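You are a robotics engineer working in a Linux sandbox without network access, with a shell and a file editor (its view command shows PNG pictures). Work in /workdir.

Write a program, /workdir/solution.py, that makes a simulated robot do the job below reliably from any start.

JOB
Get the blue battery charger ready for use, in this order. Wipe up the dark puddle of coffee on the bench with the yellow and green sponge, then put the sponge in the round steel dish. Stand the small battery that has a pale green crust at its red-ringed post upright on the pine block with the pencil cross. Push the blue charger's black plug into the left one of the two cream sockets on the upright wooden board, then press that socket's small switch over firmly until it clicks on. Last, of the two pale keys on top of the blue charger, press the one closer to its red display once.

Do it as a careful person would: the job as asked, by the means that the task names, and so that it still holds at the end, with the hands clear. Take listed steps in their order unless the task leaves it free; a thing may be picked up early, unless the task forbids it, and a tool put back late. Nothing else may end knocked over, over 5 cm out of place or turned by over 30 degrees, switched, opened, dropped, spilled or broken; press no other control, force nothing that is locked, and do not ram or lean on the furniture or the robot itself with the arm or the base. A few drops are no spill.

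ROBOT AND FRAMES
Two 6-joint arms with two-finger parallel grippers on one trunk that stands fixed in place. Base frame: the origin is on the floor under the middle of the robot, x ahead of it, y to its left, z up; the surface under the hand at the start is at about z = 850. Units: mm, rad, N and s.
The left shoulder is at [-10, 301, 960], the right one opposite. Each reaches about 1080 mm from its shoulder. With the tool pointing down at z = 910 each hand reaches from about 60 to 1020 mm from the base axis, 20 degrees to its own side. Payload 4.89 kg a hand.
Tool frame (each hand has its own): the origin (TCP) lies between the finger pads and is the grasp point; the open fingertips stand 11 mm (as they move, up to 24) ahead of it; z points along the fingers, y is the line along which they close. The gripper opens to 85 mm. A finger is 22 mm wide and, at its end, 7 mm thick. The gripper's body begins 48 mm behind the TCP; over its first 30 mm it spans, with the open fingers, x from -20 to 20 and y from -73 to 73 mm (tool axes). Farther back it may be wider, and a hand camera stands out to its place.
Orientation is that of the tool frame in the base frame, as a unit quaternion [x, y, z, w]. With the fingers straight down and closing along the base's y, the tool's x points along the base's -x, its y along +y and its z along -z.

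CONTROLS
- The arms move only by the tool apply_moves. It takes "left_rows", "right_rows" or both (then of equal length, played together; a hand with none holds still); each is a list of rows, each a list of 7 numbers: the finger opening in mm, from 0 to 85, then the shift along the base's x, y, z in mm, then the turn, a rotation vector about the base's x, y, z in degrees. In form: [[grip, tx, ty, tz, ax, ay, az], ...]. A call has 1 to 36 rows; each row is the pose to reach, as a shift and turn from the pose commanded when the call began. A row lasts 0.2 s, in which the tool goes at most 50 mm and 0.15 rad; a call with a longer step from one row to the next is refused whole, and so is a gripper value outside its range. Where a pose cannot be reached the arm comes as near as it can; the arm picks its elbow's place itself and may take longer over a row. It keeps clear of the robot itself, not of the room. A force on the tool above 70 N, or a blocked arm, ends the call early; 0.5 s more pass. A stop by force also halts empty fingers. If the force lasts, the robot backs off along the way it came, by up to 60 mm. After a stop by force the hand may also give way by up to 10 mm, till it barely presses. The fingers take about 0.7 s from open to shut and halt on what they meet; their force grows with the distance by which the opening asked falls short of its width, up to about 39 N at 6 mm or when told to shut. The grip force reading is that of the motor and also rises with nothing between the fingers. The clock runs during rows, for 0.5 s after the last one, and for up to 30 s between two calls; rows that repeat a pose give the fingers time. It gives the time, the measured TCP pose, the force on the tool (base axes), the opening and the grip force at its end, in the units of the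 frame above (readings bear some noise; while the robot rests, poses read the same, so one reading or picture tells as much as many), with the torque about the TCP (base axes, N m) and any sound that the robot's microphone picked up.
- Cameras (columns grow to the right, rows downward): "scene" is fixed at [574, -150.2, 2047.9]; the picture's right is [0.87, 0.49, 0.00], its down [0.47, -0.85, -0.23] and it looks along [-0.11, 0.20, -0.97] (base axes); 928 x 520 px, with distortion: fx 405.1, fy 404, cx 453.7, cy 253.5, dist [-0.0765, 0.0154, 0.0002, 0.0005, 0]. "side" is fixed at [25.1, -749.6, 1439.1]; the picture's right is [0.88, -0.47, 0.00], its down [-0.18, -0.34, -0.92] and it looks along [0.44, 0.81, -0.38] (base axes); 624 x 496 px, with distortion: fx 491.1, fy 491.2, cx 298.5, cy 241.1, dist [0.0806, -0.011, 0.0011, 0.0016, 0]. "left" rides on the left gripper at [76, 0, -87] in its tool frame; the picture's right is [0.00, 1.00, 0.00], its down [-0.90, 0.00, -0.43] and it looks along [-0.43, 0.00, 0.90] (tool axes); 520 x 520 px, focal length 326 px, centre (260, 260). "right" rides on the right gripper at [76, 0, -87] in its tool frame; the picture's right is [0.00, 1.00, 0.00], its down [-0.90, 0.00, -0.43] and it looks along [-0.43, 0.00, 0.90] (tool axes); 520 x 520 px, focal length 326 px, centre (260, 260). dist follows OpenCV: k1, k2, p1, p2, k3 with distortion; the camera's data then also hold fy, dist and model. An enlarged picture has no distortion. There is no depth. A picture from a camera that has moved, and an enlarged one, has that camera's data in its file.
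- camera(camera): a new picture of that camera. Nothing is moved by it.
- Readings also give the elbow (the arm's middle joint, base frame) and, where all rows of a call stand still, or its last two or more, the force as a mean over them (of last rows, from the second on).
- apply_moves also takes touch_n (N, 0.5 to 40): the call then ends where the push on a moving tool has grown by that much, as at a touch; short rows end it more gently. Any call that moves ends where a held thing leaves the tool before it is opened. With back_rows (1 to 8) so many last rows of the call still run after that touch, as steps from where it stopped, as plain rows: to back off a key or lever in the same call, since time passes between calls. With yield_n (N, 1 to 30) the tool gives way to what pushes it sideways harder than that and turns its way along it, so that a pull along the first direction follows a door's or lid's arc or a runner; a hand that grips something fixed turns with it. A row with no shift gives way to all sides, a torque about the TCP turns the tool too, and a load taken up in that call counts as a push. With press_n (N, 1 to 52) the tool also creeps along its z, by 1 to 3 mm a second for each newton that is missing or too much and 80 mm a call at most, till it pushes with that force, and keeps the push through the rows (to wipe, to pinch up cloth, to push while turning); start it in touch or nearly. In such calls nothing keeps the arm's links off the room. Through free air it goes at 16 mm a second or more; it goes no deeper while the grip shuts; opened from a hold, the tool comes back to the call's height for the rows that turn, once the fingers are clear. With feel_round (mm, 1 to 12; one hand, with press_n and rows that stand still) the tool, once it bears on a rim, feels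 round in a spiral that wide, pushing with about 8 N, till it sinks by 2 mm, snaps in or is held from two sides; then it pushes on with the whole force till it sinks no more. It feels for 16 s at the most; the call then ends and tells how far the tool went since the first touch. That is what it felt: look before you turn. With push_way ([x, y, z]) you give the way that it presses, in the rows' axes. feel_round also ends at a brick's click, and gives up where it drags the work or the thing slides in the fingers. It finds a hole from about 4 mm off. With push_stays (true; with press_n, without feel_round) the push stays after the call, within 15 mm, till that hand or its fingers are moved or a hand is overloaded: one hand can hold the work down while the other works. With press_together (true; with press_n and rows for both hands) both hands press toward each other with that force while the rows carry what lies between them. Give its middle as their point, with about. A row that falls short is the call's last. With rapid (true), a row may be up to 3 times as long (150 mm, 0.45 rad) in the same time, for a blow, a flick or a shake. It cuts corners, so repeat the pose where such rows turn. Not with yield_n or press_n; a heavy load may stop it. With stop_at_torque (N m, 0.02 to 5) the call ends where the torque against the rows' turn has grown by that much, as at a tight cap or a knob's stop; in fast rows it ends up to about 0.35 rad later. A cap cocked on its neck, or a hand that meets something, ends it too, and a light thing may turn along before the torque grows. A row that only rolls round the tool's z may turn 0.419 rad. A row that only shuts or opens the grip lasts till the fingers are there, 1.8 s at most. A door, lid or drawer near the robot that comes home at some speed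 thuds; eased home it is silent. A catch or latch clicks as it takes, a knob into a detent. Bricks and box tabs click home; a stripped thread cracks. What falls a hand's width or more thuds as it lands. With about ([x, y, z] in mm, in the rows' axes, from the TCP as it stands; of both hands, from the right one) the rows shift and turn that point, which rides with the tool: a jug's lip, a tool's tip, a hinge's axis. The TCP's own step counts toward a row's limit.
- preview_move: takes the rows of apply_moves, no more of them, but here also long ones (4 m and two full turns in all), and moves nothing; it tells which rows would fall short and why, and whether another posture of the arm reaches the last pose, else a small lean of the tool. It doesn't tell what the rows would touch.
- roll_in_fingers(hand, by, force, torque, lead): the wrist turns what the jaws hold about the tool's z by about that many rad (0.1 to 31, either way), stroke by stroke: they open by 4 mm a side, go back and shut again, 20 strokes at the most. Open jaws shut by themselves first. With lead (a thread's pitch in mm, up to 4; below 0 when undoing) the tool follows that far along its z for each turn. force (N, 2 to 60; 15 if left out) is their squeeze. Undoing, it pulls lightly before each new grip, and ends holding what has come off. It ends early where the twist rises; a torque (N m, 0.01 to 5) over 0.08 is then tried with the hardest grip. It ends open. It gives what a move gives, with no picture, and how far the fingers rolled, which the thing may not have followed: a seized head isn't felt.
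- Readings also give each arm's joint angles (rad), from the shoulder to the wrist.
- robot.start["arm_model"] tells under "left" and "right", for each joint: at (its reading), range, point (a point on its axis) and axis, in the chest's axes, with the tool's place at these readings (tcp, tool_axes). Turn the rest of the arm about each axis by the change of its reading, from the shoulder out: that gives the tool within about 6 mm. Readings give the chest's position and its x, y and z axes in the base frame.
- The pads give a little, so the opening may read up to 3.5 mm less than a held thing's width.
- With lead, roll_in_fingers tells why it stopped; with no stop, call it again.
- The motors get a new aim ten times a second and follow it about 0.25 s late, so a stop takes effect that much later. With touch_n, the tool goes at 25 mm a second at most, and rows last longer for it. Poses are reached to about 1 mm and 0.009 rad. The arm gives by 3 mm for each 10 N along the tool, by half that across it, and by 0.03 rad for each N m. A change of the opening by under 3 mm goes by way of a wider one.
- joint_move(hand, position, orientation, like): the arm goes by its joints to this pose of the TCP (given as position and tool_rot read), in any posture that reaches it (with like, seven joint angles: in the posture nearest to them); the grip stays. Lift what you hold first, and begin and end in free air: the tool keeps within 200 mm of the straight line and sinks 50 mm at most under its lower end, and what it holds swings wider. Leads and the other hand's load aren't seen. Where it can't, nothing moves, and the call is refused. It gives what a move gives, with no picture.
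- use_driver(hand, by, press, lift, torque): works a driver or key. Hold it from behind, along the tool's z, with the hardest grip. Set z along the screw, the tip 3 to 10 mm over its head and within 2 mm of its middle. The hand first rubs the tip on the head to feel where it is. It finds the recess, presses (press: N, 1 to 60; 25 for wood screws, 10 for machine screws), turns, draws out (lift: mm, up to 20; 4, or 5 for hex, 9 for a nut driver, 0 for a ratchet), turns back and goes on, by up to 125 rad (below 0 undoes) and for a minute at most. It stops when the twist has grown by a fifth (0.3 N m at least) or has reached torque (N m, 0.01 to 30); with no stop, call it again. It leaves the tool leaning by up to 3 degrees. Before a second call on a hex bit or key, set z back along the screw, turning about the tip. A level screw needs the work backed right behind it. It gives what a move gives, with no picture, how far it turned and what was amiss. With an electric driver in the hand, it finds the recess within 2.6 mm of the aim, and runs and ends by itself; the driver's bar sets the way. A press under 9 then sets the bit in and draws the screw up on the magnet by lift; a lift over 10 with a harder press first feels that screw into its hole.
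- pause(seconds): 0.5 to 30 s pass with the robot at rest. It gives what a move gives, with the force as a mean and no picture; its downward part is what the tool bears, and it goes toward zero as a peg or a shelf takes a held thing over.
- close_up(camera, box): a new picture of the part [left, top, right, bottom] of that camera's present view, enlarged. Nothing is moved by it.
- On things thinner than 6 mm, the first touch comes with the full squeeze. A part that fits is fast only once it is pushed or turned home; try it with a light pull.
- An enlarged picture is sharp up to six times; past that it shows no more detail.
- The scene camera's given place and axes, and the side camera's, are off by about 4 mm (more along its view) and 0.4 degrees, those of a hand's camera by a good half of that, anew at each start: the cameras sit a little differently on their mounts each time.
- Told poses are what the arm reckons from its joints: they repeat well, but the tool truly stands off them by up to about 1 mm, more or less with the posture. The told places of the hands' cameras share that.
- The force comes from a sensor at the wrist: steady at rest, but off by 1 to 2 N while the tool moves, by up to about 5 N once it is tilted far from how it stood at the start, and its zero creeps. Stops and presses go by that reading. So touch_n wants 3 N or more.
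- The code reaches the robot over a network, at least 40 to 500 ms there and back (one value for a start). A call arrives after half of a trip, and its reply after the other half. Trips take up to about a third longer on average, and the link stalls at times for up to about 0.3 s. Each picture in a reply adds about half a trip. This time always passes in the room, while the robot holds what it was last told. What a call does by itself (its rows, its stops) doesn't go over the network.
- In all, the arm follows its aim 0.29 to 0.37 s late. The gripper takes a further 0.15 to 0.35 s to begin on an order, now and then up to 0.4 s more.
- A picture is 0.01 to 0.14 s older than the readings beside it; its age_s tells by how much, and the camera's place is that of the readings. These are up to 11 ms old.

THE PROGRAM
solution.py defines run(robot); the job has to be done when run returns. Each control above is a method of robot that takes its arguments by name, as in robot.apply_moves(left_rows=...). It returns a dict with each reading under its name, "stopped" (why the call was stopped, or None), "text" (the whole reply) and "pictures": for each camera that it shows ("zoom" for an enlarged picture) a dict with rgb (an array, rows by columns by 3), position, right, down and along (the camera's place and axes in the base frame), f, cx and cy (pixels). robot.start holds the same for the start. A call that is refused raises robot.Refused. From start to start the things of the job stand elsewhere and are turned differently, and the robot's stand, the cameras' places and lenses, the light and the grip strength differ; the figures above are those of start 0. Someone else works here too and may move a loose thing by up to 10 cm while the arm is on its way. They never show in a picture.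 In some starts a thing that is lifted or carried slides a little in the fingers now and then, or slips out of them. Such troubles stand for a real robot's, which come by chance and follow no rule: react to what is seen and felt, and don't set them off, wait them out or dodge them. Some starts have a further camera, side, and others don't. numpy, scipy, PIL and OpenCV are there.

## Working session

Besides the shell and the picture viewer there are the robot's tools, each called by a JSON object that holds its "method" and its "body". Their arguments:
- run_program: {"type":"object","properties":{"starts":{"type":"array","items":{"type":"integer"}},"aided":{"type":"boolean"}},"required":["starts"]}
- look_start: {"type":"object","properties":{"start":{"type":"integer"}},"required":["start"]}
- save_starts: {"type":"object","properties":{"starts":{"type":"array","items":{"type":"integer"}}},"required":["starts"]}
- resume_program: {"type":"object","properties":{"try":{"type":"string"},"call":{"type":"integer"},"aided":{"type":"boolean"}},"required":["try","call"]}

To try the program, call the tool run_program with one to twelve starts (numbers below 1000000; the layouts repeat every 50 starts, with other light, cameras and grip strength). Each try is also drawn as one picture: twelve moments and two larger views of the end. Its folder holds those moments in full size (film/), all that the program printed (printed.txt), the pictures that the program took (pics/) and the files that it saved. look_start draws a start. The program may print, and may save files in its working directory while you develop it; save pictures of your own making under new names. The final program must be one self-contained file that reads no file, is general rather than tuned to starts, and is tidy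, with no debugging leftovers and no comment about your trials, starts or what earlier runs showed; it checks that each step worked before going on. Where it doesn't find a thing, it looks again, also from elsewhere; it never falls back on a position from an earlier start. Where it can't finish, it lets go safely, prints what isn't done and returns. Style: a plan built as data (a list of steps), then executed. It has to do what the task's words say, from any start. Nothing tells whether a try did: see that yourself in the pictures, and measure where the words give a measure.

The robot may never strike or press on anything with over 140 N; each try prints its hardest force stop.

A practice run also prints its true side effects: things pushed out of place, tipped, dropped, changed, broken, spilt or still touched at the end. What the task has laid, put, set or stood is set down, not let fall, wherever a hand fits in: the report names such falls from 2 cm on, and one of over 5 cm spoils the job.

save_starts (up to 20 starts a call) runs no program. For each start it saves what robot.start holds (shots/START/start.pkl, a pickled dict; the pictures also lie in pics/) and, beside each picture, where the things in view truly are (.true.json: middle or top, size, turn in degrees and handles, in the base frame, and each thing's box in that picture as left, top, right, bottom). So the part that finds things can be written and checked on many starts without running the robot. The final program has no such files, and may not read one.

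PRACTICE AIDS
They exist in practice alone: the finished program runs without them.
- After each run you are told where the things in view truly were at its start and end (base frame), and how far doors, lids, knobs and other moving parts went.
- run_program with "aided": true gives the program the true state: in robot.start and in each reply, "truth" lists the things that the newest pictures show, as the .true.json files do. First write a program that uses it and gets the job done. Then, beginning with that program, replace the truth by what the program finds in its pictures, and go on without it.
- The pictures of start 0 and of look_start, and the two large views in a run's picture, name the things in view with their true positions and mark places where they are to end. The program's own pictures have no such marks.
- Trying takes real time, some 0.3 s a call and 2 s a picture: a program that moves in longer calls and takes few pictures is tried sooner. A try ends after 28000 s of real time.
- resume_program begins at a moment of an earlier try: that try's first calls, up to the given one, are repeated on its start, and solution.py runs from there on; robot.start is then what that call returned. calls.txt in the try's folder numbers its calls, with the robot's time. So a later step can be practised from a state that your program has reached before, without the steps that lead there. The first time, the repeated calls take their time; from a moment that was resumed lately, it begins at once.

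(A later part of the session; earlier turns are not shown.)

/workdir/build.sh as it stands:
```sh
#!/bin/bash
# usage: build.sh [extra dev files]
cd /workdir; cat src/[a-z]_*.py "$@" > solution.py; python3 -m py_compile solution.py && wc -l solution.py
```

```bash
cd /workdir && cat src/g_job.py src/h_steps.py src/z_run.py
```

```text
# ---------------------------------------------------------------- looking and handling

FINDERS = {"sockets": find_sockets, "charger": find_charger, "puddle": find_puddle, "sponge": find_sponge,
           "dish": find_dish, "block": find_block, "battery": find_battery}
BACK_AREA = (vec(720, 0, BENCH), (240, 620))
LOOKOUTS = (("left", (380, 330, 1300)), ("right", (380, -170, 1300)), ("right", (380, -330, 1280)),
            ("left", (420, 120, 1220)), ("left", (400, 520, 1220)), ("right", (480, -120, 1200)),
            ("right", (300, -60, 1200)), ("left", (600, 300, 1250)))


def pointing_down(point, yaw=0.0):
    return Pose(point, turn("z", yaw) @ DOWN)


def hovering(point, height, yaw=0.0):
    """Poses for a look down at a point, the best first."""
    return [pointing_down([point[0] - back, point[1], point[2] + height + higher], yaw + swing)
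            for higher in (0, 50, 110) for back in (0, 50) for swing in (0, 40, -40)]


def apart(a, b):
    """Level distance (mm) and turn (degrees) between two poses of a box."""
    return np.linalg.norm((a.p - b.p)[:2]), abs(wrap(heading(a.R[:, 0]) - heading(b.R[:, 0]), 180))


class Bench:
    """Finding, taking and putting down things."""

    def __init__(self, robot):
        self.rig = Rig(robot)
        self.room = Room(self.rig)
        self.known, self.load = self.room.known, self.room.load
        self.held = {}              # hand: (name, the thing's pose in the tool frame, opening when taken)
        self.taken_from = {}
        self.wet = None             # points of the puddle as first seen

    def blind_spots(self, view, camera, with_load=True):
        for hand in HANDS:
            if hand != camera:
                view.hide_balls(self.room.arm_balls(hand))
            if with_load and hand in self.held:
                name, inside, _ = self.held[hand]
                for low, high in SOLIDS[name]:
                    view.hide((self.rig.pose(hand) @ inside)(corners(np.array(low) - 5, np.array(high) + 5)))
        return view

    def look(self, camera):
        return self.blind_spots(picture(self.rig, camera), camera)

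    def calibrate(self, hand, picture_data):
        """Measures how a hand's camera sits; tells whether that worked."""
        error, share = mount_error(picture_data, self.rig.opening(hand))
        if share > 0.6:
            self.rig.camera_error[hand] = error
        return share > 0.6

    def detect(self, view, name, area):
        """A finder's result; the sponge may also lie in the dish or on the block, the battery stand on the block."""
        found = FINDERS[name](view, area)
        for support, floor in (("dish", BENCH + DISH_FLOOR), ("block", BENCH + BLOCK_SIZE[2])):
            if support in self.known and (name, support) in (("sponge", "dish"), ("sponge", "block"), ("battery", "block")):
                under = self.known[support]
                if np.all(np.abs(under.p - area[0])[:2] < np.array(area[1]) + 50):
                    raised = FINDERS[name](view, (under.p, 150), floor)
                    if raised and box_gaps(np.array([[*raised[1].p[:2], under.p[2], 0]]), under, *SOLIDS[support][-1])[0] <= 0:
                        found = raised
        return found

    def search(self, names):
        """Looks over the bench from one place after another till the things are found."""
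        scores = {}

        def note(view, trust):
            for name in names:
                if scores.get(name, 0) < 0.8:
                    found = self.detect(view, name, BACK_AREA if name in ("sockets", "charger") else BENCH_AREA)
                    if found and trust * found[0] > scores.get(name, 0):
                        scores[name], self.known[name] = trust * found[0], found[1]
        if self.held:
            self.put_back()
            raise Trouble(f"the {names[0]} is no longer where it was")
        for name in names:
            self.known.pop(name, None)
        for count, (hand, point) in enumerate(LOOKOUTS):
            try:
                self.make_way(hand, pointing_down(point))
                self.room.travel(hand, pointing_down(point))
            except Trouble:
                continue
            note(self.look(hand), 1.0)
            if count == 1 and len(scores) < len(names):
                note(self.look("scene"), 0.6)
            if len(scores) == len(names) and (count >= 1 or min(scores.values()) > 0.7):
                return
        if len(scores) < len(names):
            raise Trouble("could not find the " + " or the ".join(name for name in names if name not in scores))

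    def make_way(self, hand, pose):
        """Sends the other hand to its rest if it is near the pose."""
        body = self.room.body(hand, pose)
        if body is not None and ball_gap(np.vstack(body), self.room.arm_balls(OTHER[hand])) < 60:
            self.park(OTHER[hand])

    def park(self, hand):
        if np.linalg.norm(self.rig.pose(hand).p - REST[hand].p) > 10:
            self.room.travel(hand, REST[hand])

    def locate(self, hand, name, height=210.0, reach=190.0):
        """The thing's pose from a close look; searches the bench if it has gone. Also gives that view."""
        for _ in range(4):
            if name not in self.known:
                self.search([name])
            last = self.known[name]
            ahead = (70, 0, 0) if hand in self.held else (0, 0, 0)
            self.make_way(hand, hovering(last.p + ahead, height)[0])
            self.room.travel_to_any(hand, hovering(last.p + ahead, height))
            view = self.look(hand)
            found = self.detect(view, name, (last.p, reach))
            if found is None:
                self.search([name])
                continue
            self.known[name] = found[1]
            if np.linalg.norm((found[1].p - last.p)[:2]) < 45:
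                return found, view
        raise Trouble(f"could not get a good look at the {name}")

    def best_grasp(self, hand, name, depth, width, shifts):
        """The freest grasp across a box: (gap, pose, opening)."""
        top, options = self.known[name], []
        for flip in (0, 180):
            for shift in shifts:
                for pitch in (0, 14, -14, 28, -28):
                    for opening in (OPEN, width + 11):
                        pose = top @ Pose([shift, 0, -depth], turn("y", pitch) @ turn("z", flip) @ DOWN)
                        gap = min(self.room.gap(hand, pose.backed(back), (name, "arm"), opening) for back in (0, 25, 60))
                        if gap > -50:
                            twist = abs(self.rig.arms[hand].solve(pose)["joints"][5])
                            cost = 0.1 * abs(shift) + 0.12 * abs(pitch) + 0.01 * twist + 0.1 * (OPEN - opening)
                            options.append((min(gap, 7.0) - cost, gap, pose, opening))
        return max(options, key=lambda option: option[0])[1:] if options else (-999.0, None, OPEN)

    def reach_round(self, hand, name, depth, width, shifts):
        """Brings the open fingers round a box, looking again at the last moment; False if there is no room."""
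        self.locate(hand, name)
        for _ in range(4):
            planned = self.known[name]
            gap, grasp, opening = self.best_grasp(hand, name, depth, width, shifts)
            if gap < -1:
                return False
            self.make_way(hand, grasp)
            self.room.travel(hand, grasp.backed(depth + 85))
            found = self.detect(self.look(hand), name, (planned.p, 150))
            if found is None:
                self.locate(hand, name)
                continue
            self.known[name] = found[1]
            distance, angle = apart(found[1], planned)
            if distance < 9 and angle < 9:
                _, grasp, opening = self.best_grasp(hand, name, depth, width, shifts)
                self.rig.set_grip(hand, opening)
                self.rig.move(hand, grasp.backed(depth + 36), mm=25)
                if self.rig.feel(hand, grasp, 7.0, mm=5.0) and np.linalg.norm(self.rig.pose(hand).p - grasp.p) > 7:
                    self.rig.move(hand, grasp.backed(depth + 85), mm=25)
                    raise Trouble(f"the fingers met something on their way round the {name}")
                return True
        raise Trouble(f"the {name} does not stay in its place")

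    def close_on(self, hand, name, opening, widths, balls):
        """Shuts the fingers and notes the thing as held; its width must be within the widths."""
        width = self.rig.set_grip(hand, opening)
        if not widths[0] < width < widths[1] or self.rig.now[hand + "_finger_force"] < 2.5:
            self.rig.set_grip(hand, max(widths[1] + 12, 30))
            raise Trouble(f"the {hand} hand missed the {name}")
        inside = self.rig.pose(hand).inv() @ self.known[name]
        self.held[hand], self.load[hand] = (name, inside, width), (name, placed(inside, balls))
        if OTHER[hand] not in self.held:
            self.taken_from[name] = self.known[name]

    def holds(self, hand):
        return (hand in self.held and self.rig.now[hand + "_finger_force"] > 2.0
                and self.rig.opening(hand) > self.held[hand][2] - 5)

    def check_hold(self, hand):
        if not self.holds(hand):
            raise Trouble(f"the {hand} hand lost what it held")

    def release(self, hand, opening):
        name, inside, _ = self.held.pop(hand)
        self.load[hand] = None
        if not any(other[0] == name for other in self.held.values()):
            self.known[name] = self.rig.pose(hand) @ inside
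        self.rig.set_grip(hand, opening)

    def carrying(self, hand, top):
        """The tool pose that brings the held box's top to a pose, whichever way round suits the wrist."""
        inside, here = self.held[hand][1], self.rig.pose(hand)
        poses = [top @ Pose(R=turn("z", flip)) @ inside.inv() for flip in (0, 180)]
        return max(poses, key=lambda pose: min(self.room.way_gap(hand, [here, pose], ("block", "dish", "plug")), 10)
                   - 0.03 * here.angle_to(pose))

    def rise(self, hand, mm, pace=25.0):
        self.rig.move(hand, self.rig.pose(hand).shifted(mm * UP), mm=pace)

    def recover(self):
        """After a trouble: forgets what has slipped away, and takes empty hands up out of it."""
        self.rig.call("pause", seconds=1.0)
        for hand in HANDS:
            if hand in self.held and not self.holds(hand):
                name, inside, width = self.held[hand]
                self.release(hand, min(width + 20, OPEN))
                fallen = self.known[name]
                self.known[name] = (Pose([*fallen.p[:2], BENCH + 17], DOWN) if name == "plug" else
                                    flat_pose([*fallen.p[:2], BENCH - SOLIDS[name][0][0][2]], heading(fallen.R[:, 0])))
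            if hand not in self.held:
                here = self.rig.pose(hand)
                if self.room.gap(hand, here) < 25:
                    self.rig.play(hand, self.rig.steps(hand, [here.backed(70)], 15, 5))
                self.rig.set_grip(hand, OPEN)

    def put_back(self):
        """Sets down whatever is held, where it was taken from."""
        if len(self.held) == 2:
            self.release("left", 32.0)
            self.recover()
        for hand in list(self.held):
            name, inside, width = self.held[hand]
            try:
                self.park(OTHER[hand])
                self.room.travel(hand, (self.taken_from[name] @ inside.inv()).shifted(45 * UP), margin=4.0, mm=20)
            except Trouble:
                print(f"The {name} is set down where the hand is.")
            here = self.rig.pose(hand)
            self.rig.feel(hand, Pose([*here.p[:2], BENCH + 20], here.R), 12.0 if name == "battery" else 4.0)
            self.release(hand, width + 28)
            self.rig.move(hand, self.rig.pose(hand).backed(90), mm=20)
            self.rig.set_grip(hand, OPEN)

    def let_go(self):
        self.recover()
        self.put_back()
        self.clear_hands()

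    def clear_hands(self):
        for hand in HANDS:
            self.park(hand)


# ---------------------------------------------------------------- the steps of the job

SPONGE_GRIP, SPONGE_DEPTH, BATTERY_DEPTH = 44.0, 1.0, 22.0
CARRY = 49.0            # how high the underside of a carried thing rides above the bench


def rectangle_gap(points, frame, size):
    local = np.abs(frame.inv()(points)[:, :2]) - size[:2] / 2
    return float((np.linalg.norm(np.maximum(local, 0), axis=1) + np.minimum(local.max(1), 0)).min())


class Chores(Bench):
    """The coffee, the sponge and the battery."""

    block_doubted = None

    def look_round(self):
        for hand in HANDS:
            if not self.calibrate(hand, self.rig.robot.start["pictures"][hand]):
                self.park(hand)
                self.calibrate(hand, self.rig.call("camera", camera=hand)["pictures"][hand])
        self.search(list(FINDERS))
        for _, point in find_plugs(self.look("right"), (self.known["sockets"].p + [-150, 220, 0], (140, 220)))[:1]:
            self.known["plug"] = Pose(point - 9 * UP, DOWN)

    def take_sponge(self):
        if "left" in self.held:
            return
        if not self.reach_round("left", "sponge", SPONGE_DEPTH, SPONGE_SIZE[1], (0, 12, -12, 24, -24)):
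            raise Trouble("there is no room for the fingers round the sponge")
        self.close_on("left", "sponge", SPONGE_GRIP, (30, 64), box_balls(Pose(), SPONGE_SIZE, 15.0))
        self.rise("left", CARRY)
        self.check_hold("left")

    def sponge_at(self, point, yaw, above):
        return flat_pose([point[0], point[1], BENCH + SPONGE_SIZE[2] + above], yaw)

    def plan_wipe(self, wet, leads, bits):
        """Places of the sponge's middle, from a landing spot free of leads over all the wet and back; and its yaw."""
        options = []
        for way in range(0, 360, 30):
            frame = flat_pose([0, 0, BENCH], way)
            local = frame.inv()(wet)
            (near, right), (far, left) = local[:, :2].min(0), local[:, :2].max(0)
            spare = max(0.0, left - right + 24 - SPONGE_SIZE[0])
            lanes = (left + right) / 2 + np.linspace(-spare / 2, spare / 2, 1 + math.ceil(spare / 50))
            for order in (lanes, lanes[::-1]):
                for back in (0, 20, 40, 60, 85):
                    first = near - 5 - back
                    stops = [(x, lane) for lane in order for x in (first, far - 16, near - 5)]
                    stops += [(x, lane) for lane in order[::-1] for x in (near - 5, far + 8, near - 5)][1:] + stops[:1]
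                    path = frame(np.c_[stops, np.zeros(len(stops))])
                    spots = [flat_pose(point + SPONGE_SIZE[2] * UP, way + 90) for point in path]
                    room = min(min(self.room.things_gap(box_balls(spot, SPONGE_SIZE + [0, 14, 0], 15.0), ("plug",)),
                                   rectangle_gap(bits, spot, SPONGE_SIZE)) for spot in spots)
                    free = min(rectangle_gap(leads, spot, SPONGE_SIZE) for spot in (spots[0], spots[-1]))
                    merit = 3 * min(room, 12) + 3 * min(free, 22) - 0.1 * back - 0.03 * abs(wrap(way + 90, 180))
                    options.append((merit, path, way + 90))
        return max(options, key=lambda option: option[0])[1:]

    def wipe(self, wet, leads, bits):
        path, yaw = self.plan_wipe(wet, leads, bits)
        above = self.carrying("left", self.sponge_at(path[0], yaw, CARRY))
        self.make_way("left", above)
        self.room.travel("left", above, margin=2.0, mm=30)
        self.rig.move("left", above.shifted((14 - CARRY) * UP), mm=15)
        self.rig.feel("left", above.shifted((-CARRY - 8) * UP), 4.0, mm=3.0)
        self.check_hold("left")
        begin = self.rig.pose("left")
        poses = self.rig.steps("left", [begin.shifted(point - path[0]) for point in path], 13, 5)
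        for first in range(0, len(poses), 34):
            level = self.rig.pose("left").p[2] - begin.p[2]
            part = [pose.shifted(level * UP) for pose in poses[first:first + 34]]
            stopped = self.rig.play("left", part + part[-1:], press_n=6.0)
            if stopped or self.rig.pose("left").p[2] < BENCH + 24:
                break
        self.rise("left", CARRY + 2)
        self.check_hold("left")

    def still_wet(self):
        """Looks over the wiped part of the bench: the points that are still wet, and the leads seen there."""
        middle, wet, leads = (self.wet.min(0) + self.wet.max(0)) / 2, [np.zeros((0, 3))], []
        for offset in (-48, 48):
            self.room.travel_to_any("left", hovering(middle + [62 + offset, 0, 0], 165))
            view = self.look("left")
            chart = Chart(view, Pose(middle), 170, 1.0)
            was = np.zeros(chart.seen.shape, np.uint8)
            cv2.fillConvexPoly(was, cv2.convexHull(chart.pixel(self.wet).astype(np.int32)), 1)
            black = sum(blobs(chart, blackness(chart.rgb, chart.wood), 2.5, (150, 1e6)), np.zeros_like(was))
            from_puddle, from_leads = (ndimage.distance_transform_edt(mask == 0) for mask in (was, black))
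            marks = (wetness(chart) & (from_puddle < 4)) | (beads(chart) & (from_puddle < 55) & (from_leads > 15))
            for spot in blobs(chart, marks & (np.abs(chart.points[..., 0] - middle[0] - offset) < 55), 2.5, (20, 1e6)):
                if self.room.things_gap(np.array([[*chart.points[spot].mean(0)[:2], BENCH + 15, 0]])) > 18:
                    wet.append(chart.points[spot])
            leads.append(stray_things(view, middle, 190)[0])
        return np.vstack(wet), np.vstack(leads)

    def wipe_up_coffee(self):
        if self.wet is None:
            (_, puddle, self.wet), view = self.locate("left", "puddle", height=260)
            self.strays, self.to_wipe = stray_things(view, puddle.p, 190), self.wet
        self.take_sponge()
        for drops in (30, 60, 120, 200):
            self.wipe(self.to_wipe, *self.strays)
            wet, self.strays[0] = self.still_wet()
            if len(wet) < drops:
                return
            self.to_wipe = wet
        raise Trouble("coffee is left on the bench")

    def stow_sponge(self):
        if "left" not in self.held:
            self.locate("left", "dish")
            self.take_sponge()
        for _ in range(4):
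            dish = self.known["dish"]
            here = self.rig.pose("left") @ self.held["left"][1]
            above = self.carrying("left", self.sponge_at(dish.p, heading(here.R[:, 0]), CARRY + 2))
            self.room.travel("left", above, ignore=("dish",), margin=2.0, mm=30)
            rim = fit_rim(self.look("left"), dish.p)
            if rim and rim[0] > 0.6 and apart(rim[1], dish)[0] < 9:
                break
            self.locate("left", "dish", height=170)
            if apart(self.known["dish"], dish)[0] < 6:
                self.room.travel("left", above, ignore=("dish",), margin=2.0, mm=30)
                break
        else:
            raise Trouble("the dish does not stay in its place")
        self.rig.feel("left", above.shifted((DISH_FLOOR - CARRY - 9) * UP), 3.5, mm=3.0)
        self.check_hold("left")
        self.release("left", SPONGE_SIZE[1] + 13)
        self.rise("left", 150)
        self.rig.set_grip("left", OPEN)
        view = self.look("left")
        dish = fit_rim(view, dish.p) or find_dish(view, (dish.p, 150))
        if dish:
            self.known["dish"] = dish[1]
        sponge = find_sponge(view, (self.known["dish"].p, 150), BENCH + DISH_FLOOR)
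        if sponge is None or apart(sponge[1], self.known["dish"])[0] > 20:
            raise Trouble("the sponge does not lie in the dish")
        self.known["sponge"] = sponge[1]

    def take_battery(self):
        if "right" in self.held:
            return
        balls = box_balls(Pose(), BATTERY_SIZE, 16.0)
        for _ in range(3):
            if self.reach_round("right", "battery", BATTERY_DEPTH, BATTERY_SIZE[1], (0, 6, -6)):
                self.close_on("right", "battery", 0, (58, 70), balls)
                return
            if not self.reach_round("right", "battery", BATTERY_DEPTH, BATTERY_SIZE[1], range(-60, 61, 15)):
                break
            self.close_on("right", "battery", 0, (58, 70), balls)
            here = self.rig.pose("right")
            away = max((here.shifted(45 * turn("z", way)[:, 0]) for way in range(0, 360, 20)),
                       key=lambda pose: self.room.things_gap(np.vstack([placed(pose, HAND_BALLS),
                                                                        placed(pose, self.load["right"][1])])))
            self.rig.move("right", away, mm=8)
            self.release("right", OPEN)
            self.rig.move("right", away.backed(110), mm=20)
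        raise Trouble("there is no room for the hand at the battery")

    def watch(self, hand, point, azimuths, slants, distance):
        """Brings a camera to a free place from which it sees the point."""
        poses = [camera_pose(point, azimuth, slant, distance + further)
                 for further in (0, 70) for slant in slants for azimuth in azimuths]
        self.room.travel_to_any(hand, poses, least=25.0)

    def stand_battery(self):
        if "right" not in self.held:
            self.park("left")
            self.locate("right", "block")
            self.take_battery()
            top = self.rig.pose("right") @ self.held["right"][1]
            self.rise("right", BENCH + CARRY - 3 + BATTERY_SIZE[2] - top.p[2], pace=10.0)
        self.check_hold("right")
        block, spare = self.known["block"], CARRY - 3 - BLOCK_SIZE[2]
        above = self.carrying("right", block.shifted((BATTERY_SIZE[2] + spare) * UP))
        self.make_way("right", above)
        self.room.travel("right", above, ignore=("block", "plug"), margin=4.0, mm=18, degrees=5)
        side = -90 + wrap(heading(block.R[:, 1]) + 90, 180)
        self.watch("left", block.p, [side + d for d in (0, 25, -25, 50, -50, 75, -75)], (42, 34), 340)
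        seen, share = snap_box(self.look("left"), block, BLOCK_SIZE, 0, True)
        self.check_hold("right")
        settled = self.block_doubted is not None and max(apart(self.block_doubted, block)) < 5
        in_place = settled or (share > 0.8 and apart(seen, block)[0] < 8 and apart(seen, block)[1] < 5)
        if not (in_place and self.rig.feel("right", above.shifted((-spare - 9) * UP), 12.0, mm=2.0)):
            self.block_doubted = block
            self.rig.move("right", above, mm=10)
            self.put_back()
            raise Trouble("the block is no longer where it was")
        self.rig.play("right", [self.rig.pose("right").shifted(-k * UP) for k in (1, 2, 3, 4, 4)])
        self.check_hold("right")
        self.release("right", OPEN)
        self.rig.move("right", self.rig.pose("right").backed(90), mm=20)
        self.park("left")
        (_, battery), _ = self.locate("right", "battery", height=190)
        distance, angle = apart(battery, block)
        if battery.p[2] < block.p[2] + BATTERY_SIZE[2] - 1 or distance > 16 or angle > 12:
            raise Trouble("the battery does not stand well on the block")


# ---------------------------------------------------------------- the plan

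PLAN = [
    {"what": "find the things on the bench", "do": "look_round", "tries": 2},
    {"what": "wipe up the coffee", "do": "wipe_up_coffee", "tries": 5},
    {"what": "put the sponge in the dish", "do": "stow_sponge", "tries": 5},
    {"what": "stand the battery on the block", "do": "stand_battery", "tries": 6},
    {"what": "push the plug into the left socket", "do": "plug_in", "tries": 8},
    {"what": "switch the socket on", "do": "switch_on", "tries": 3},
    {"what": "press the key nearer the display", "do": "press_key", "tries": 3},
    {"what": "take the hands clear", "do": "clear_hands", "tries": 2},
]


def attempt(job, step):
    """Carries out one step of the plan, afresh after each trouble; tells whether it worked."""
    for count in range(step["tries"]):
        try:
            if count:
                job.recover()
            getattr(job, step["do"])()
            return True
        except (Trouble, job.rig.robot.Refused) as trouble:
            print(f"Trying to {step['what']}: {trouble}.")
    return False


def run(robot):
    job = Job(robot)
    for index, step in enumerate(PLAN):
        if not attempt(job, step):
            attempt(job, {"what": "let go safely", "do": "let_go", "tries": 2})
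            print("Not done: " + "; ".join(later["what"] for later in PLAN[index:]) + ".")
            return
    print("The job is done.")
```

```bash
cd /workdir && cat exp1.py dev.py pics.py resume.py; ls runs | tail -30
```

```text
PLAN[1:]=[PLAN[4]]; PLAN[1]['tries']=2
def exp_insert(self):
    rig=self.rig; socket = self.known["sockets"]
    for _ in range(2):
        before = self.held["right"][1]
        stage = socket.backed(46) @ before.inv()
        self.make_way("right", stage)
        if _==0: self.room.travel("right", socket.backed(80) @ before.inv(), mm=20, degrees=5)
        rig.move("right", stage, mm=10, degrees=3)
        plug, views = self.measure_held_plug("right")
        if before.angle_to(self.held["right"][1]) < 5: break
    aim=self.slots_by_plug(views[:2]); note('AIM',aim.p-socket.p, aim.p)
    grasp = self.held["right"][1].inv()
    def at():
        b=aim.inv()((rig.pose("right") @ grasp.inv()).p); return vec(b[2]+16.7,b[1],-b[0])
    def probe(dy,dz,limit,goal):
        base=aim.shifted(vec(0,dy,dz)); rig.move("right", base.backed(16.7+5) @ grasp, mm=5); out=[]
        F0=None; d=-5
        for k in range(16):
            d=min(at()[0]+(2.0 if abs(at()[0]-0.5)>2.5 else 1.3),goal+0.5)
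            rig.play("right",[base.backed(16.7-d) @ grasp]); b=at(); F=np.array(rig.now['right_contact_force'])
            if F0 is None: F0=F
            F=F-F0; out.append(f"{b[0]:.1f}({b[1]:+.1f},{b[2]:+.1f}){-F[0]:.0f}"+(f"[{F[1]:.0f},{F[2]:.0f}]" if np.hypot(F[1],F[2])>2.5 else ''))
            if -F[0]>(limit if b[0]<4 else 20) or b[0]>goal: break
        note('PROBE',dy,dz,' '.join(out[1:]))
        return b[0]>min(goal,4)
    def out():
        rig.move("right", rig.pose("right").shifted(vec(-at()[0]-8,0,0)), mm=3)
    hit=None
    for dy,dz in ((0,0),(0,-.8),(0,.8),(-.8,0),(.8,0),(-.8,-.8),(.8,.8),(.8,-.8),(-.8,.8),(0,-1.6),(0,1.6)):
        ok=probe(dy,dz,9,4.5); out()
        if ok: hit=(dy,dz); break
    if hit:
        for dy,dz in ((.7,0),(-.7,0),(0,.7),(0,-.7)):
            probe(hit[0]+dy,hit[1]+dz,9,4.5); out()
    plug, views = self.measure_held_plug("right") if not rig.move("right", aim.backed(46) @ grasp, mm=10) else 0
    aim2=self.slots_by_plug(views[:2]); note('AIM2',aim2.p-aim.p); aim=aim2; grasp = self.held["right"][1].inv()
    if not (hit and probe(*hit,9,12)):
        if hit: out()
        rig.move("right", aim.backed(18.5) @ grasp, mm=5)
        rig.play("right", [rig.pose("right")] * 3, press_n=16.0, push_way=[1, 0, 0], feel_round=2.0); note('FELT',at())
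    self.view_along("left", aim(vec(0,0,-15)), vec(0,-1,-0.3), 50)
    sh=self.plug_shift("left", rig.pose("right")@grasp.inv(), finger_parts(rig.pose("right"),35)); note('SHIFT',sh,at())
    if at()[0]>6 and sh is not None and sh[0]>-5:
        self.release("right", BODY_OPENING); rig.move("right", rig.pose("right").backed(70), mm=12)
        note('SHIFT after',self.plug_shift("left", aim.backed(4)))
        back = Pose(aim(vec(-3, 0, -25)), turn("y", -60) @ DOWN).backed(tip_reach(0))
        self.room.travel("right", back.shifted([-45, 0, 0])); rig.set_grip("right", 0)
        rig.move("right", back.shifted([-18, 0, 0]), mm=10); rig.feel("right", back.shifted([8, 0, 0]), 4.0, mm=2.0); o=[]
        for k in range(18):
            rig.play("right",[Pose([rig.pose("right").p[0]+2.0,*back.p[1:]],back.R)]); F=rig.now['right_contact_force']
            o.append(f"{rig.pose('right').p[0]-back.p[0]:.1f}:{-F[0]:.0f}"+('SNAP' if rig.heard('snap') else ''))
            if rig.heard('snap') or F[0]<-55: break
        note('HOME',' '.join(o))
        rig.move("right", back.shifted([-45, 0, 0]), mm=15); note('SHIFT home',self.plug_shift("left", aim))
    self.plug_home=True
Job.insert_plug=exp_insert


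import pickle, time, sys, traceback, base64
CALLS=[0]; NPIC=[0]; REC={}; VERBOSE=True
_call=Rig.call
def call(self,name,**k):
    r=_call(self,name,**k); CALLS[0]+=1
    who=' < '.join(f.name for f in traceback.extract_stack()[-2:1:-1] if f.name not in('call','play','attempt','run','<module>','_attempt','<listcomp>'))[:70]
    if r.get('pictures'):
        cam=list(r['pictures'])[0]; p=dict(r['pictures'][cam]); p['jpg']=cv2.imencode('.png',p.pop('rgb'))[1]
        p['cam']=k['camera']; p['err']=self.camera_error.get(k['camera']); p['who']=who
        p['tool']={h:(self.pose(h).p,self.pose(h).R,self.opening(h)) for h in HANDS}; p['truth']=r.get('truth'); REC[CALLS[0]]=p
        LOG.write(f"{CALLS[0]} pic {k['camera']} {who}\n")
    else:
        h='left' if 'left_rows' in k else 'right'
        ex={a:b for a,b in r.items() if not a.startswith(('left','right','chest')) and a not in('t','text','stopped','truth','pictures') and b}
        opt={a:b for a,b in k.items() if not a.endswith('_rows') or a=='back_rows'}
        LOG.write(f"{CALLS[0]} t{r['t']} {h[0]} {r[h+'_position']} F{r[h+'_contact_force']} T{r[h+'_wrist_torque']} o{r[h+'_opening']}/{r[h+'_finger_force']} {opt or ''} {who} {'STOP '+r['stopped'][:110] if r['stopped'] else ''} {str(ex)[:300] if ex else ''}\n")
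        if 'feel_round' in k or 'back_rows' in k or k.get('touch_n',0)>20: LOG.write('   TEXT '+' | '.join(l for l in r['text'].split('\n') if not l.startswith(('left','right','chest')))[:900]+'\n')
    LOG.flush()
    return r
Rig.call=call
def note(*a): LOG.write('   # '+' '.join(str(np.round(x,2)) if isinstance(x,(float,np.ndarray,np.floating)) else str(x) for x in a)+'\n'); LOG.flush()
_best=PlugFit.best
def best(self,g,keep=4):
    p,s=_best(self,g,keep); note('fit',float(s),self.match(p,self.offsets),p.p,'z',p.R[:,2],'x',p.R[:,0],'vs first guess',p.angle_to(g[0]),p.p-g[0].p,'off',np.abs(self.offsets).max(1))
    REC['fit%d'%CALLS[0]]={'p':p.p,'R':p.R,'off':self.offsets,'blk':self.blockers,'at':[v.at for v in self.views]}
    return p,s
PlugFit.best=best
_print=print
def print(*a): _print(*a); note(*a)
_attempt=attempt
def freeze(o):
    if isinstance(o,Pose): return ('POSE',o.p,o.R)
    if isinstance(o,dict): return {k:freeze(v) for k,v in o.items()}
    if isinstance(o,(list,tuple)): return type(o)(freeze(v) for v in o)
    return o
def thaw(o):
    if isinstance(o,tuple) and len(o)==3 and isinstance(o[0],str) and o[0]=='POSE': return Pose(o[1],o[2])
    if isinstance(o,dict): return {k:thaw(v) for k,v in o.items()}
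    if isinstance(o,(list,tuple)): return type(o)(thaw(v) for v in o)
    return o
STATES={}
def dump(job,tag):
    STATES[CALLS[0]]=(tag,pickle.dumps({'job':freeze({k:v for k,v in job.__dict__.items() if k not in('rig','room')}),'t':job.rig.now['t'],'grip':dict(job.rig.grip),'err':job.rig.camera_error,'arms':{h:a.__dict__ for h,a in job.rig.arms.items()}}))
    pickle.dump(STATES,open('states.pkl','wb')); note('STATE',tag,'call',CALLS[0],'t',job.rig.now['t'])
for _n in('take_plug','hand_over','insert_plug'):
    def _w(f,n):
        def g(self,*a,**k): dump(self,n); return f(self,*a,**k)
        return g
    setattr(Job,_n,_w(getattr(Job,_n),_n))
def attempt(job,step):
    dump(job,step['do'])
    try: ok=_attempt(job,step)
    finally: pickle.dump(REC,open('data.pkl','wb'))
    if step['do']=='look_round': note({k:v.p.round().tolist() for k,v in job.known.items()},job.rig.camera_error)
    return ok
RESUMES=None
_run=run
def run(robot):
    global LOG, Job
    LOG=open('log.txt','w')
    if RESUMES:
        RESUME=min(RESUMES,key=lambda r:abs(r[3]-robot.start['t']))
        st=pickle.loads(base64.b64decode(RESUME[1])); CALLS[0]=RESUME[2]
        def arm_init(self,start,hand): self.__dict__.update(st['arms'][hand])
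        Arm.__init__=arm_init
        init=Job.__init__
        def job_init(self,robot):
            init(self,robot); d=thaw(st['job']); self.known.update(d.pop('known')); self.load.update(d.pop('load')); self.__dict__.update(d)
            self.rig.grip=st['grip']; self.rig.camera_error=st['err']
        Job.__init__=job_init
        names=[s['do'] for s in PLAN]; del PLAN[:names.index(RESUME[0] if RESUME[0] in names else 'plug_in')]
    _run(robot)
# usage: pics.py RUN cols size (call numbers | regex of who)
import sys,re
from dat import *
D=load('runs/'+sys.argv[1]); ks=[k for k in D if isinstance(k,int)]
sel=[]
for a in sys.argv[4:]: sel+=[int(a)] if a.isdigit() else [k for k in ks if re.search(a,D[k]['who'])]
tile([D[k]['rgb'] for k in sel],int(sys.argv[2]),int(sys.argv[3]),labels=[f"{k} {D[k]['cam']}" for k in sel]); print(sel)
# usage: resume.py RUNDIR:TAG[:nth] ... [extra.py] : builds solution.py to resume at those states
import sys,pickle,base64,subprocess,re
R=[]
for a in sys.argv[1:]:
    if a.endswith('.py'): continue
    run,tag,*n=a.split(':'); S=pickle.load(open(f'runs/{run}/states.pkl','rb')); c,(tag,blob)=[(c,v) for c,v in S.items() if v[0]==tag][int(n[0]) if n else 0]
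    t=float(re.search(rf'STATE {tag} call {c} t (\S+)',open(f'runs/{run}/log.txt').read()).group(1))
    R.append((tag,base64.b64encode(blob).decode(),c,t)); print(run,tag,'call',c,t)
open('/tmp/res.py','w').write(f'RESUMES={R!r}\n')
subprocess.run(['./build.sh','dev.py','/tmp/res.py']+[a for a in sys.argv[1:] if a.endswith('.py')])
003_start9
004_start8
005_start8
006_start2
006_start3
006_start5
006_start8
007_start2
007_start3
007_start5
008_start3
009_start0
009_start1
009_start10
009_start12
009_start15
009_start18
009_start2
009_start4
009_start5
009_start9
010_start1
011_start15
012_start12
013_start1
013_start10
013_start12
013_start15
013_start2
013_start5
```

```bash
cd /workdir && cut -c1-260 runs/013_start1/log.txt | sed -n '1,200p' | grep -v '^[0-9]* pic' | tail -60
```

```text
7 t22.4 r [556.2, -240.6, 1035.6] F[-1.5, 0.2, -0.1] T[-0.03, -0.16, -0.01] o85.1/0.1  move < travel < measure_socket < plug_in  
10 t26.2 r [555.4, -349.2, 1035.6] F[-1.6, 0.1, -0.1] T[-0.01, -0.16, -0.01] o85.1/0.0  move < travel < measure_socket < plug_in  
   # STATE take_plug call 12 t 26.2
13 t30.2 l [360.8, 440.4, 1260.7] F[0.4, -0.7, -0.3] T[0.09, 0.04, 0.0] o85.1/0.0  move < travel < park < take_plug < g < plug_in  
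14 t33.4 r [501.0, -103.3, 1120.7] F[-0.2, -0.3, -0.3] T[0.04, -0.05, -0.01] o85.1/0.2  move < travel_to_any < measure_lying_plug < take_plug < g < plug_in  
16 t38.4 r [481.8, -183.5, 991.8] F[-1.1, 0.1, -0.5] T[-0.01, -0.16, -0.04] o85.1/0.1  move < travel_to_any < view_along < measure_lying_plug < take_plug < g  
18 t43.1 r [446.7, -104.4, 1006.8] F[0.2, -0.5, 0.5] T[0.07, 0.02, 0.01] o85.1/0.1  move < travel_to_any < view_along < measure_lying_plug < take_plug < g  
20 t47.8 r [480.3, -24.9, 991.8] F[0.2, 0.0, 0.5] T[0.02, 0.02, -0.02] o85.1/0.0  move < travel_to_any < view_along < measure_lying_plug < take_plug < g  
   # fit 0.77 [0.81 0.79 0.59] [ 500.68 -104.53  868.22] z [-0.01 -0.01 -1.  ] x [-0.29  0.96 -0.  ] vs first guess 179.51 [  1.44   0.53 -26.46] off [0.4  0.18 0.1 ]
22 t56.6 r [340.0, -420.0, 1260.0] F[-0.5, 0.7, -0.7] T[-0.11, -0.06, 0.0] o85.1/0.0  move < travel < park < take_plug < g < plug_in  
23 t61.4 l [487.1, -57.5, 969.8] F[-0.6, 0.9, -0.7] T[-0.16, -0.08, 0.03] o85.1/0.1  move < travel < grasp_plug < take_plug < g < plug_in  
25 t64.6 l [487.1, -57.4, 970.0] F[0.1, 1.3, -0.6] T[-0.2, 0.01, 0.02] o31.5/0.1  set_grip < grasp_plug < take_plug < g < plug_in  
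26 t66.9 l [488.4, -62.6, 932.5] F[0.0, 0.8, -0.1] T[-0.13, 0.01, 0.02] o31.5/0.0  move < grasp_plug < take_plug < g < plug_in  
27 t70.4 l [490.0, -68.7, 895.8] F[0.3, 0.9, -0.5] T[-0.13, 0.02, 0.01] o31.5/0.1 {'touch_n': 6.0} feel < grasp_plug < take_plug < g < plug_in  
28 t72.7 l [490.0, -68.7, 895.9] F[0.0, 0.9, -0.5] T[-0.13, -0.04, 0.02] o12.7/32.7  set_grip < close_on < grasp_plug < take_plug < g < plug_in  
29 t76.4 l [490.2, -69.0, 1030.7] F[0.0, 0.7, -2.3] T[-0.17, -0.01, 0.0] o12.7/32.4  move < rise < take_plug < g < plug_in  
   # STATE hand_over call 29 t 76.4
30 t79.7 l [535.9, -21.2, 1025.1] F[-0.5, 1.7, -1.7] T[-0.31, -0.06, 0.0] o12.7/33.1  move < travel < hand_over < g < plug_in  
31 t83.5 r [442.6, -85.8, 1112.2] F[-0.8, -0.7, -0.7] T[0.09, -0.15, 0.05] o85.1/0.0  move < travel_to_any < view_along < measure_held_plug < hand_over < g   
33 t88.2 r [543.7, -140.2, 1131.5] F[-1.4, -0.2, -0.4] T[0.02, -0.18, -0.07] o85.1/0.0  move < travel_to_any < view_along < measure_held_plug < hand_over < g   
   # fit 0.64 [0.66 0.52 0.69] [ 545.83  -65.46 1011.95] z [ 0.33 -0.33 -0.89] x [-0.    0.94 -0.35] vs first guess 0.89 [ 0.24 -1.29  0.13] off [1.16 0.99 0.09]
36 t97.2 r [526.1, -116.2, 1093.7] F[-1.9, 0.0, -1.0] T[0.07, -0.25, -0.12] o85.1/0.1  move < travel < grasp_plug < hand_over < g < plug_in  
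38 t100.3 r [526.1, -116.2, 1093.7] F[-1.7, -0.2, -0.9] T[0.08, -0.21, -0.1] o54.3/0.0  set_grip < grasp_plug < hand_over < g < plug_in  
39 t102.5 r [532.4, -95.7, 1062.8] F[-1.4, -0.2, -1.1] T[0.1, -0.2, -0.07] o54.0/0.1  move < grasp_plug < hand_over < g < plug_in  
40 t106.1 r [539.9, -73.6, 1033.0] F[-1.6, 0.2, -1.4] T[0.06, -0.22, -0.09] o54.3/0.1 {'touch_n': 6.0} feel < grasp_plug < hand_over < g < plug_in  
41 t108.5 r [540.0, -73.8, 1033.1] F[0.0, -0.1, -0.4] T[0.06, -0.16, -0.12] o36.9/33.2  set_grip < close_on < grasp_plug < hand_over < g < plug_in  
42 t110.6 l [535.6, -21.3, 1024.9] F[-0.7, 2.1, -1.1] T[-0.32, -0.13, 0.01] o31.5/0.1  set_grip < release < plug_in  
43 t113.6 l [505.5, 21.1, 1098.1] F[-0.1, 1.9, -1.5] T[-0.33, -0.09, -0.03] o31.5/0.1  move < plug_in  
44 t116.1 l [505.5, 21.0, 1098.1] F[-0.2, 1.9, -1.1] T[-0.31, -0.08, -0.02] o85.1/0.0  set_grip < plug_in  
45 t120.7 l [359.6, 439.6, 1259.9] F[0.6, 0.1, -0.1] T[-0.01, 0.1, -0.02] o85.1/0.1  move < travel < park < plug_in  
46 t126.9 r [531.9, -301.5, 1008.0] F[-2.0, -6.6, 13.8] T[-0.09, -0.13, -0.01] o35.9/33.0  move < travel < exp_insert < plug_in  
47 t129.4 r [567.8, -297.6, 996.0] F[0.4, -1.4, 3.1] T[0.09, -0.14, -0.01] o35.9/32.8  move < exp_insert < plug_in  
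48 t134.9 l [499.3, -203.7, 1027.3] F[0.4, 3.1, -0.4] T[-0.29, -0.01, -0.22] o85.1/0.1  move < travel_to_any < view_along < measure_held_plug < exp_insert < p  
50 t137.9 l [528.0, -182.0, 1027.6] F[-0.7, 3.0, -1.5] T[-0.43, -0.17, -0.01] o85.1/0.1  move < travel_to_any < view_along < measure_held_plug < exp_insert < p  
52 t141.4 l [593.7, -175.2, 1050.1] F[0.2, 1.8, -3.2] T[-0.55, 0.03, 0.12] o85.1/0.0  move < travel_to_any < view_along < measure_held_plug < exp_insert < p  
   # fit 0.48 [0.59 0.37 0.18] [ 583.33 -295.79  979.07] z [ 0.83  0.01 -0.56] x [-0.56  0.02 -0.83] vs first guess 33.41 [-2.48  1.98 -2.01] off [2.29 1.92 1.02 0.15]
   # fit 0.72 [0.7  0.86 0.61] [ 585.88 -295.66  975.96] z [ 0.67  0.02 -0.75] x [-0.75  0.01 -0.67] vs first guess 47.81 [ 5.8   2.06 -1.13] off [0.26 0.37 1.5  0.04]
55 t149.9 r [556.0, -300.9, 986.9] F[-8.9, -0.1, 5.5] T[0.09, 0.69, -0.23] o35.9/33.2  move < exp_insert < plug_in  
56 t153.5 l [447.9, -156.6, 1043.2] F[0.1, 2.9, -0.3] T[-0.27, -0.03, -0.16] o85.1/0.1  move < travel_to_any < view_along < measure_held_plug < exp_insert < p  {'hardest press of base, trunk or arm so far': '76 N'}
58 t156.5 l [489.7, -124.5, 1042.6] F[-1.0, 2.6, -1.1] T[-0.34, -0.15, 0.04] o85.1/0.1  move < travel_to_any < view_along < measure_held_plug < exp_insert < p  {'hardest press of base, trunk or arm so far': '76 N'}
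60 t160.1 l [591.0, -177.1, 1055.0] F[-0.2, 2.2, -3.2] T[-0.58, -0.04, 0.17] o85.1/0.0  move < travel_to_any < view_along < measure_held_plug < exp_insert < p  {'hardest press of base, trunk or arm so far': '76 N'}
   # fit 0.23 [0.28 0.11 0.13] [ 584.78 -303.6   993.92] z [ 0.89 -0.2   0.41] x [ 0.37 -0.22 -0.9 ] vs first guess 29.3 [ 1.74 -3.78  7.24] off [0.94 0.82 1.23 0.04]
   # fit 0.5 [0.5  0.51 0.46] [ 582.48 -300.19  984.9 ] z [ 0.8   0.   -0.61] x [-0.6   0.08 -0.79] vs first guess 36.84 [ 0.36 -0.37  5.16] off [0.35 0.15 0.34 0.03]
   # AIM [-0.46  0.16 -1.25] [ 630.32 -299.33  985.17]
63 t165.2 r [556.7, -300.8, 989.2] F[-1.1, 0.7, 2.8] T[0.15, 0.08, -0.01] o35.9/32.9  move < probe < exp_insert < plug_in STOP stopped in row 2 (right hand): the arm was blocked (forearm on something outside); the commanded pose is now t {'hardest press of bas
   # Trying to push the plug into the left socket: the right hand was stopped on its way: stopped in row 2 (right hand): the arm was blocked (forearm on something outside); the commanded pose is now the measured one.
64 t167.2 r [556.6, -300.9, 989.4] F[-2.1, 1.0, 2.6] T[0.14, 0.12, -0.06] o35.9/32.5 {'seconds': 1.0} recover  {'hardest press of base, trunk or arm so far': '76 N', 'stops so far': 1}
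65 t168.9 l [591.2, -177.6, 1055.0] F[-0.3, 1.9, -3.0] T[-0.53, -0.03, 0.14] o85.1/0.0  set_grip < recover  {'hardest press of base, trunk or arm so far': '76 N', 'stops so far': 1}
   # Trying to push the plug into the left socket: the right hand has no clear way.
   # STATE let_go call 65 t 168.9
66 t170.9 r [556.6, -300.9, 989.2] F[-0.8, 1.5, 2.5] T[0.19, 0.16, -0.11] o35.9/32.8 {'seconds': 1.0} recover < let_go  {'hardest press of base, trunk or arm so far': '76 N', 'stops so far': 1}
67 t172.6 l [591.2, -177.6, 1055.0] F[0.1, 1.7, -3.1] T[-0.51, 0.0, 0.12] o85.1/0.1  set_grip < recover < let_go  {'hardest press of base, trunk or arm so far': '76 N', 'stops so far': 1}
68 t177.9 l [360.5, 439.8, 1259.9] F[-0.1, -0.1, -0.8] T[0.01, -0.03, -0.02] o85.1/0.1  move < travel < park < put_back < let_go  {'hardest press of base, trunk or arm so far': '76 N', 'stops so far': 1}
69 t183.2 r [494.5, -89.8, 933.8] F[1.1, 0.3, 1.1] T[0.04, 0.2, -0.07] o35.5/32.8  move < travel < put_back < let_go  {'hardest press of base, trunk or arm so far': '76 N', 'stops so far': 1}
70 t187.0 r [494.4, -90.1, 891.1] F[1.4, 0.0, 2.8] T[0.18, 0.22, -0.07] o35.5/32.8 {'touch_n': 4.0} feel < put_back < let_go STOP stopped in row 14 (right hand): the force on the tool changed by as much as was asked; the commanded pose now  {'hardest press of 
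71 t189.1 r [494.4, -90.2, 891.1] F[1.2, -0.3, 1.7] T[0.16, 0.19, -0.1] o65.2/0.0  set_grip < release < put_back < let_go  {'hardest press of base, trunk or arm so far': '76 N', 'stops so far': 1}
72 t191.9 r [479.9, -47.3, 968.8] F[0.9, -0.1, 0.8] T[0.08, 0.12, -0.09] o65.2/0.2  move < put_back < let_go  {'hardest press of base, trunk or arm so far': '76 N', 'stops so far': 1}
73 t194.2 r [480.0, -47.4, 968.9] F[1.2, 0.4, 0.6] T[0.02, 0.15, -0.12] o85.1/0.0  set_grip < put_back < let_go  {'hardest press of base, trunk or arm so far': '76 N', 'stops so far': 1}
74 t198.4 r [339.4, -419.6, 1260.4] F[1.3, 0.1, 0.3] T[-0.01, 0.19, -0.01] o85.1/0.1  move < travel < park < clear_hands < let_go  {'hardest press of base, trunk or arm so far': '76 N', 'stops so far': 1}
   # Not done: push the plug into the left socket.
```

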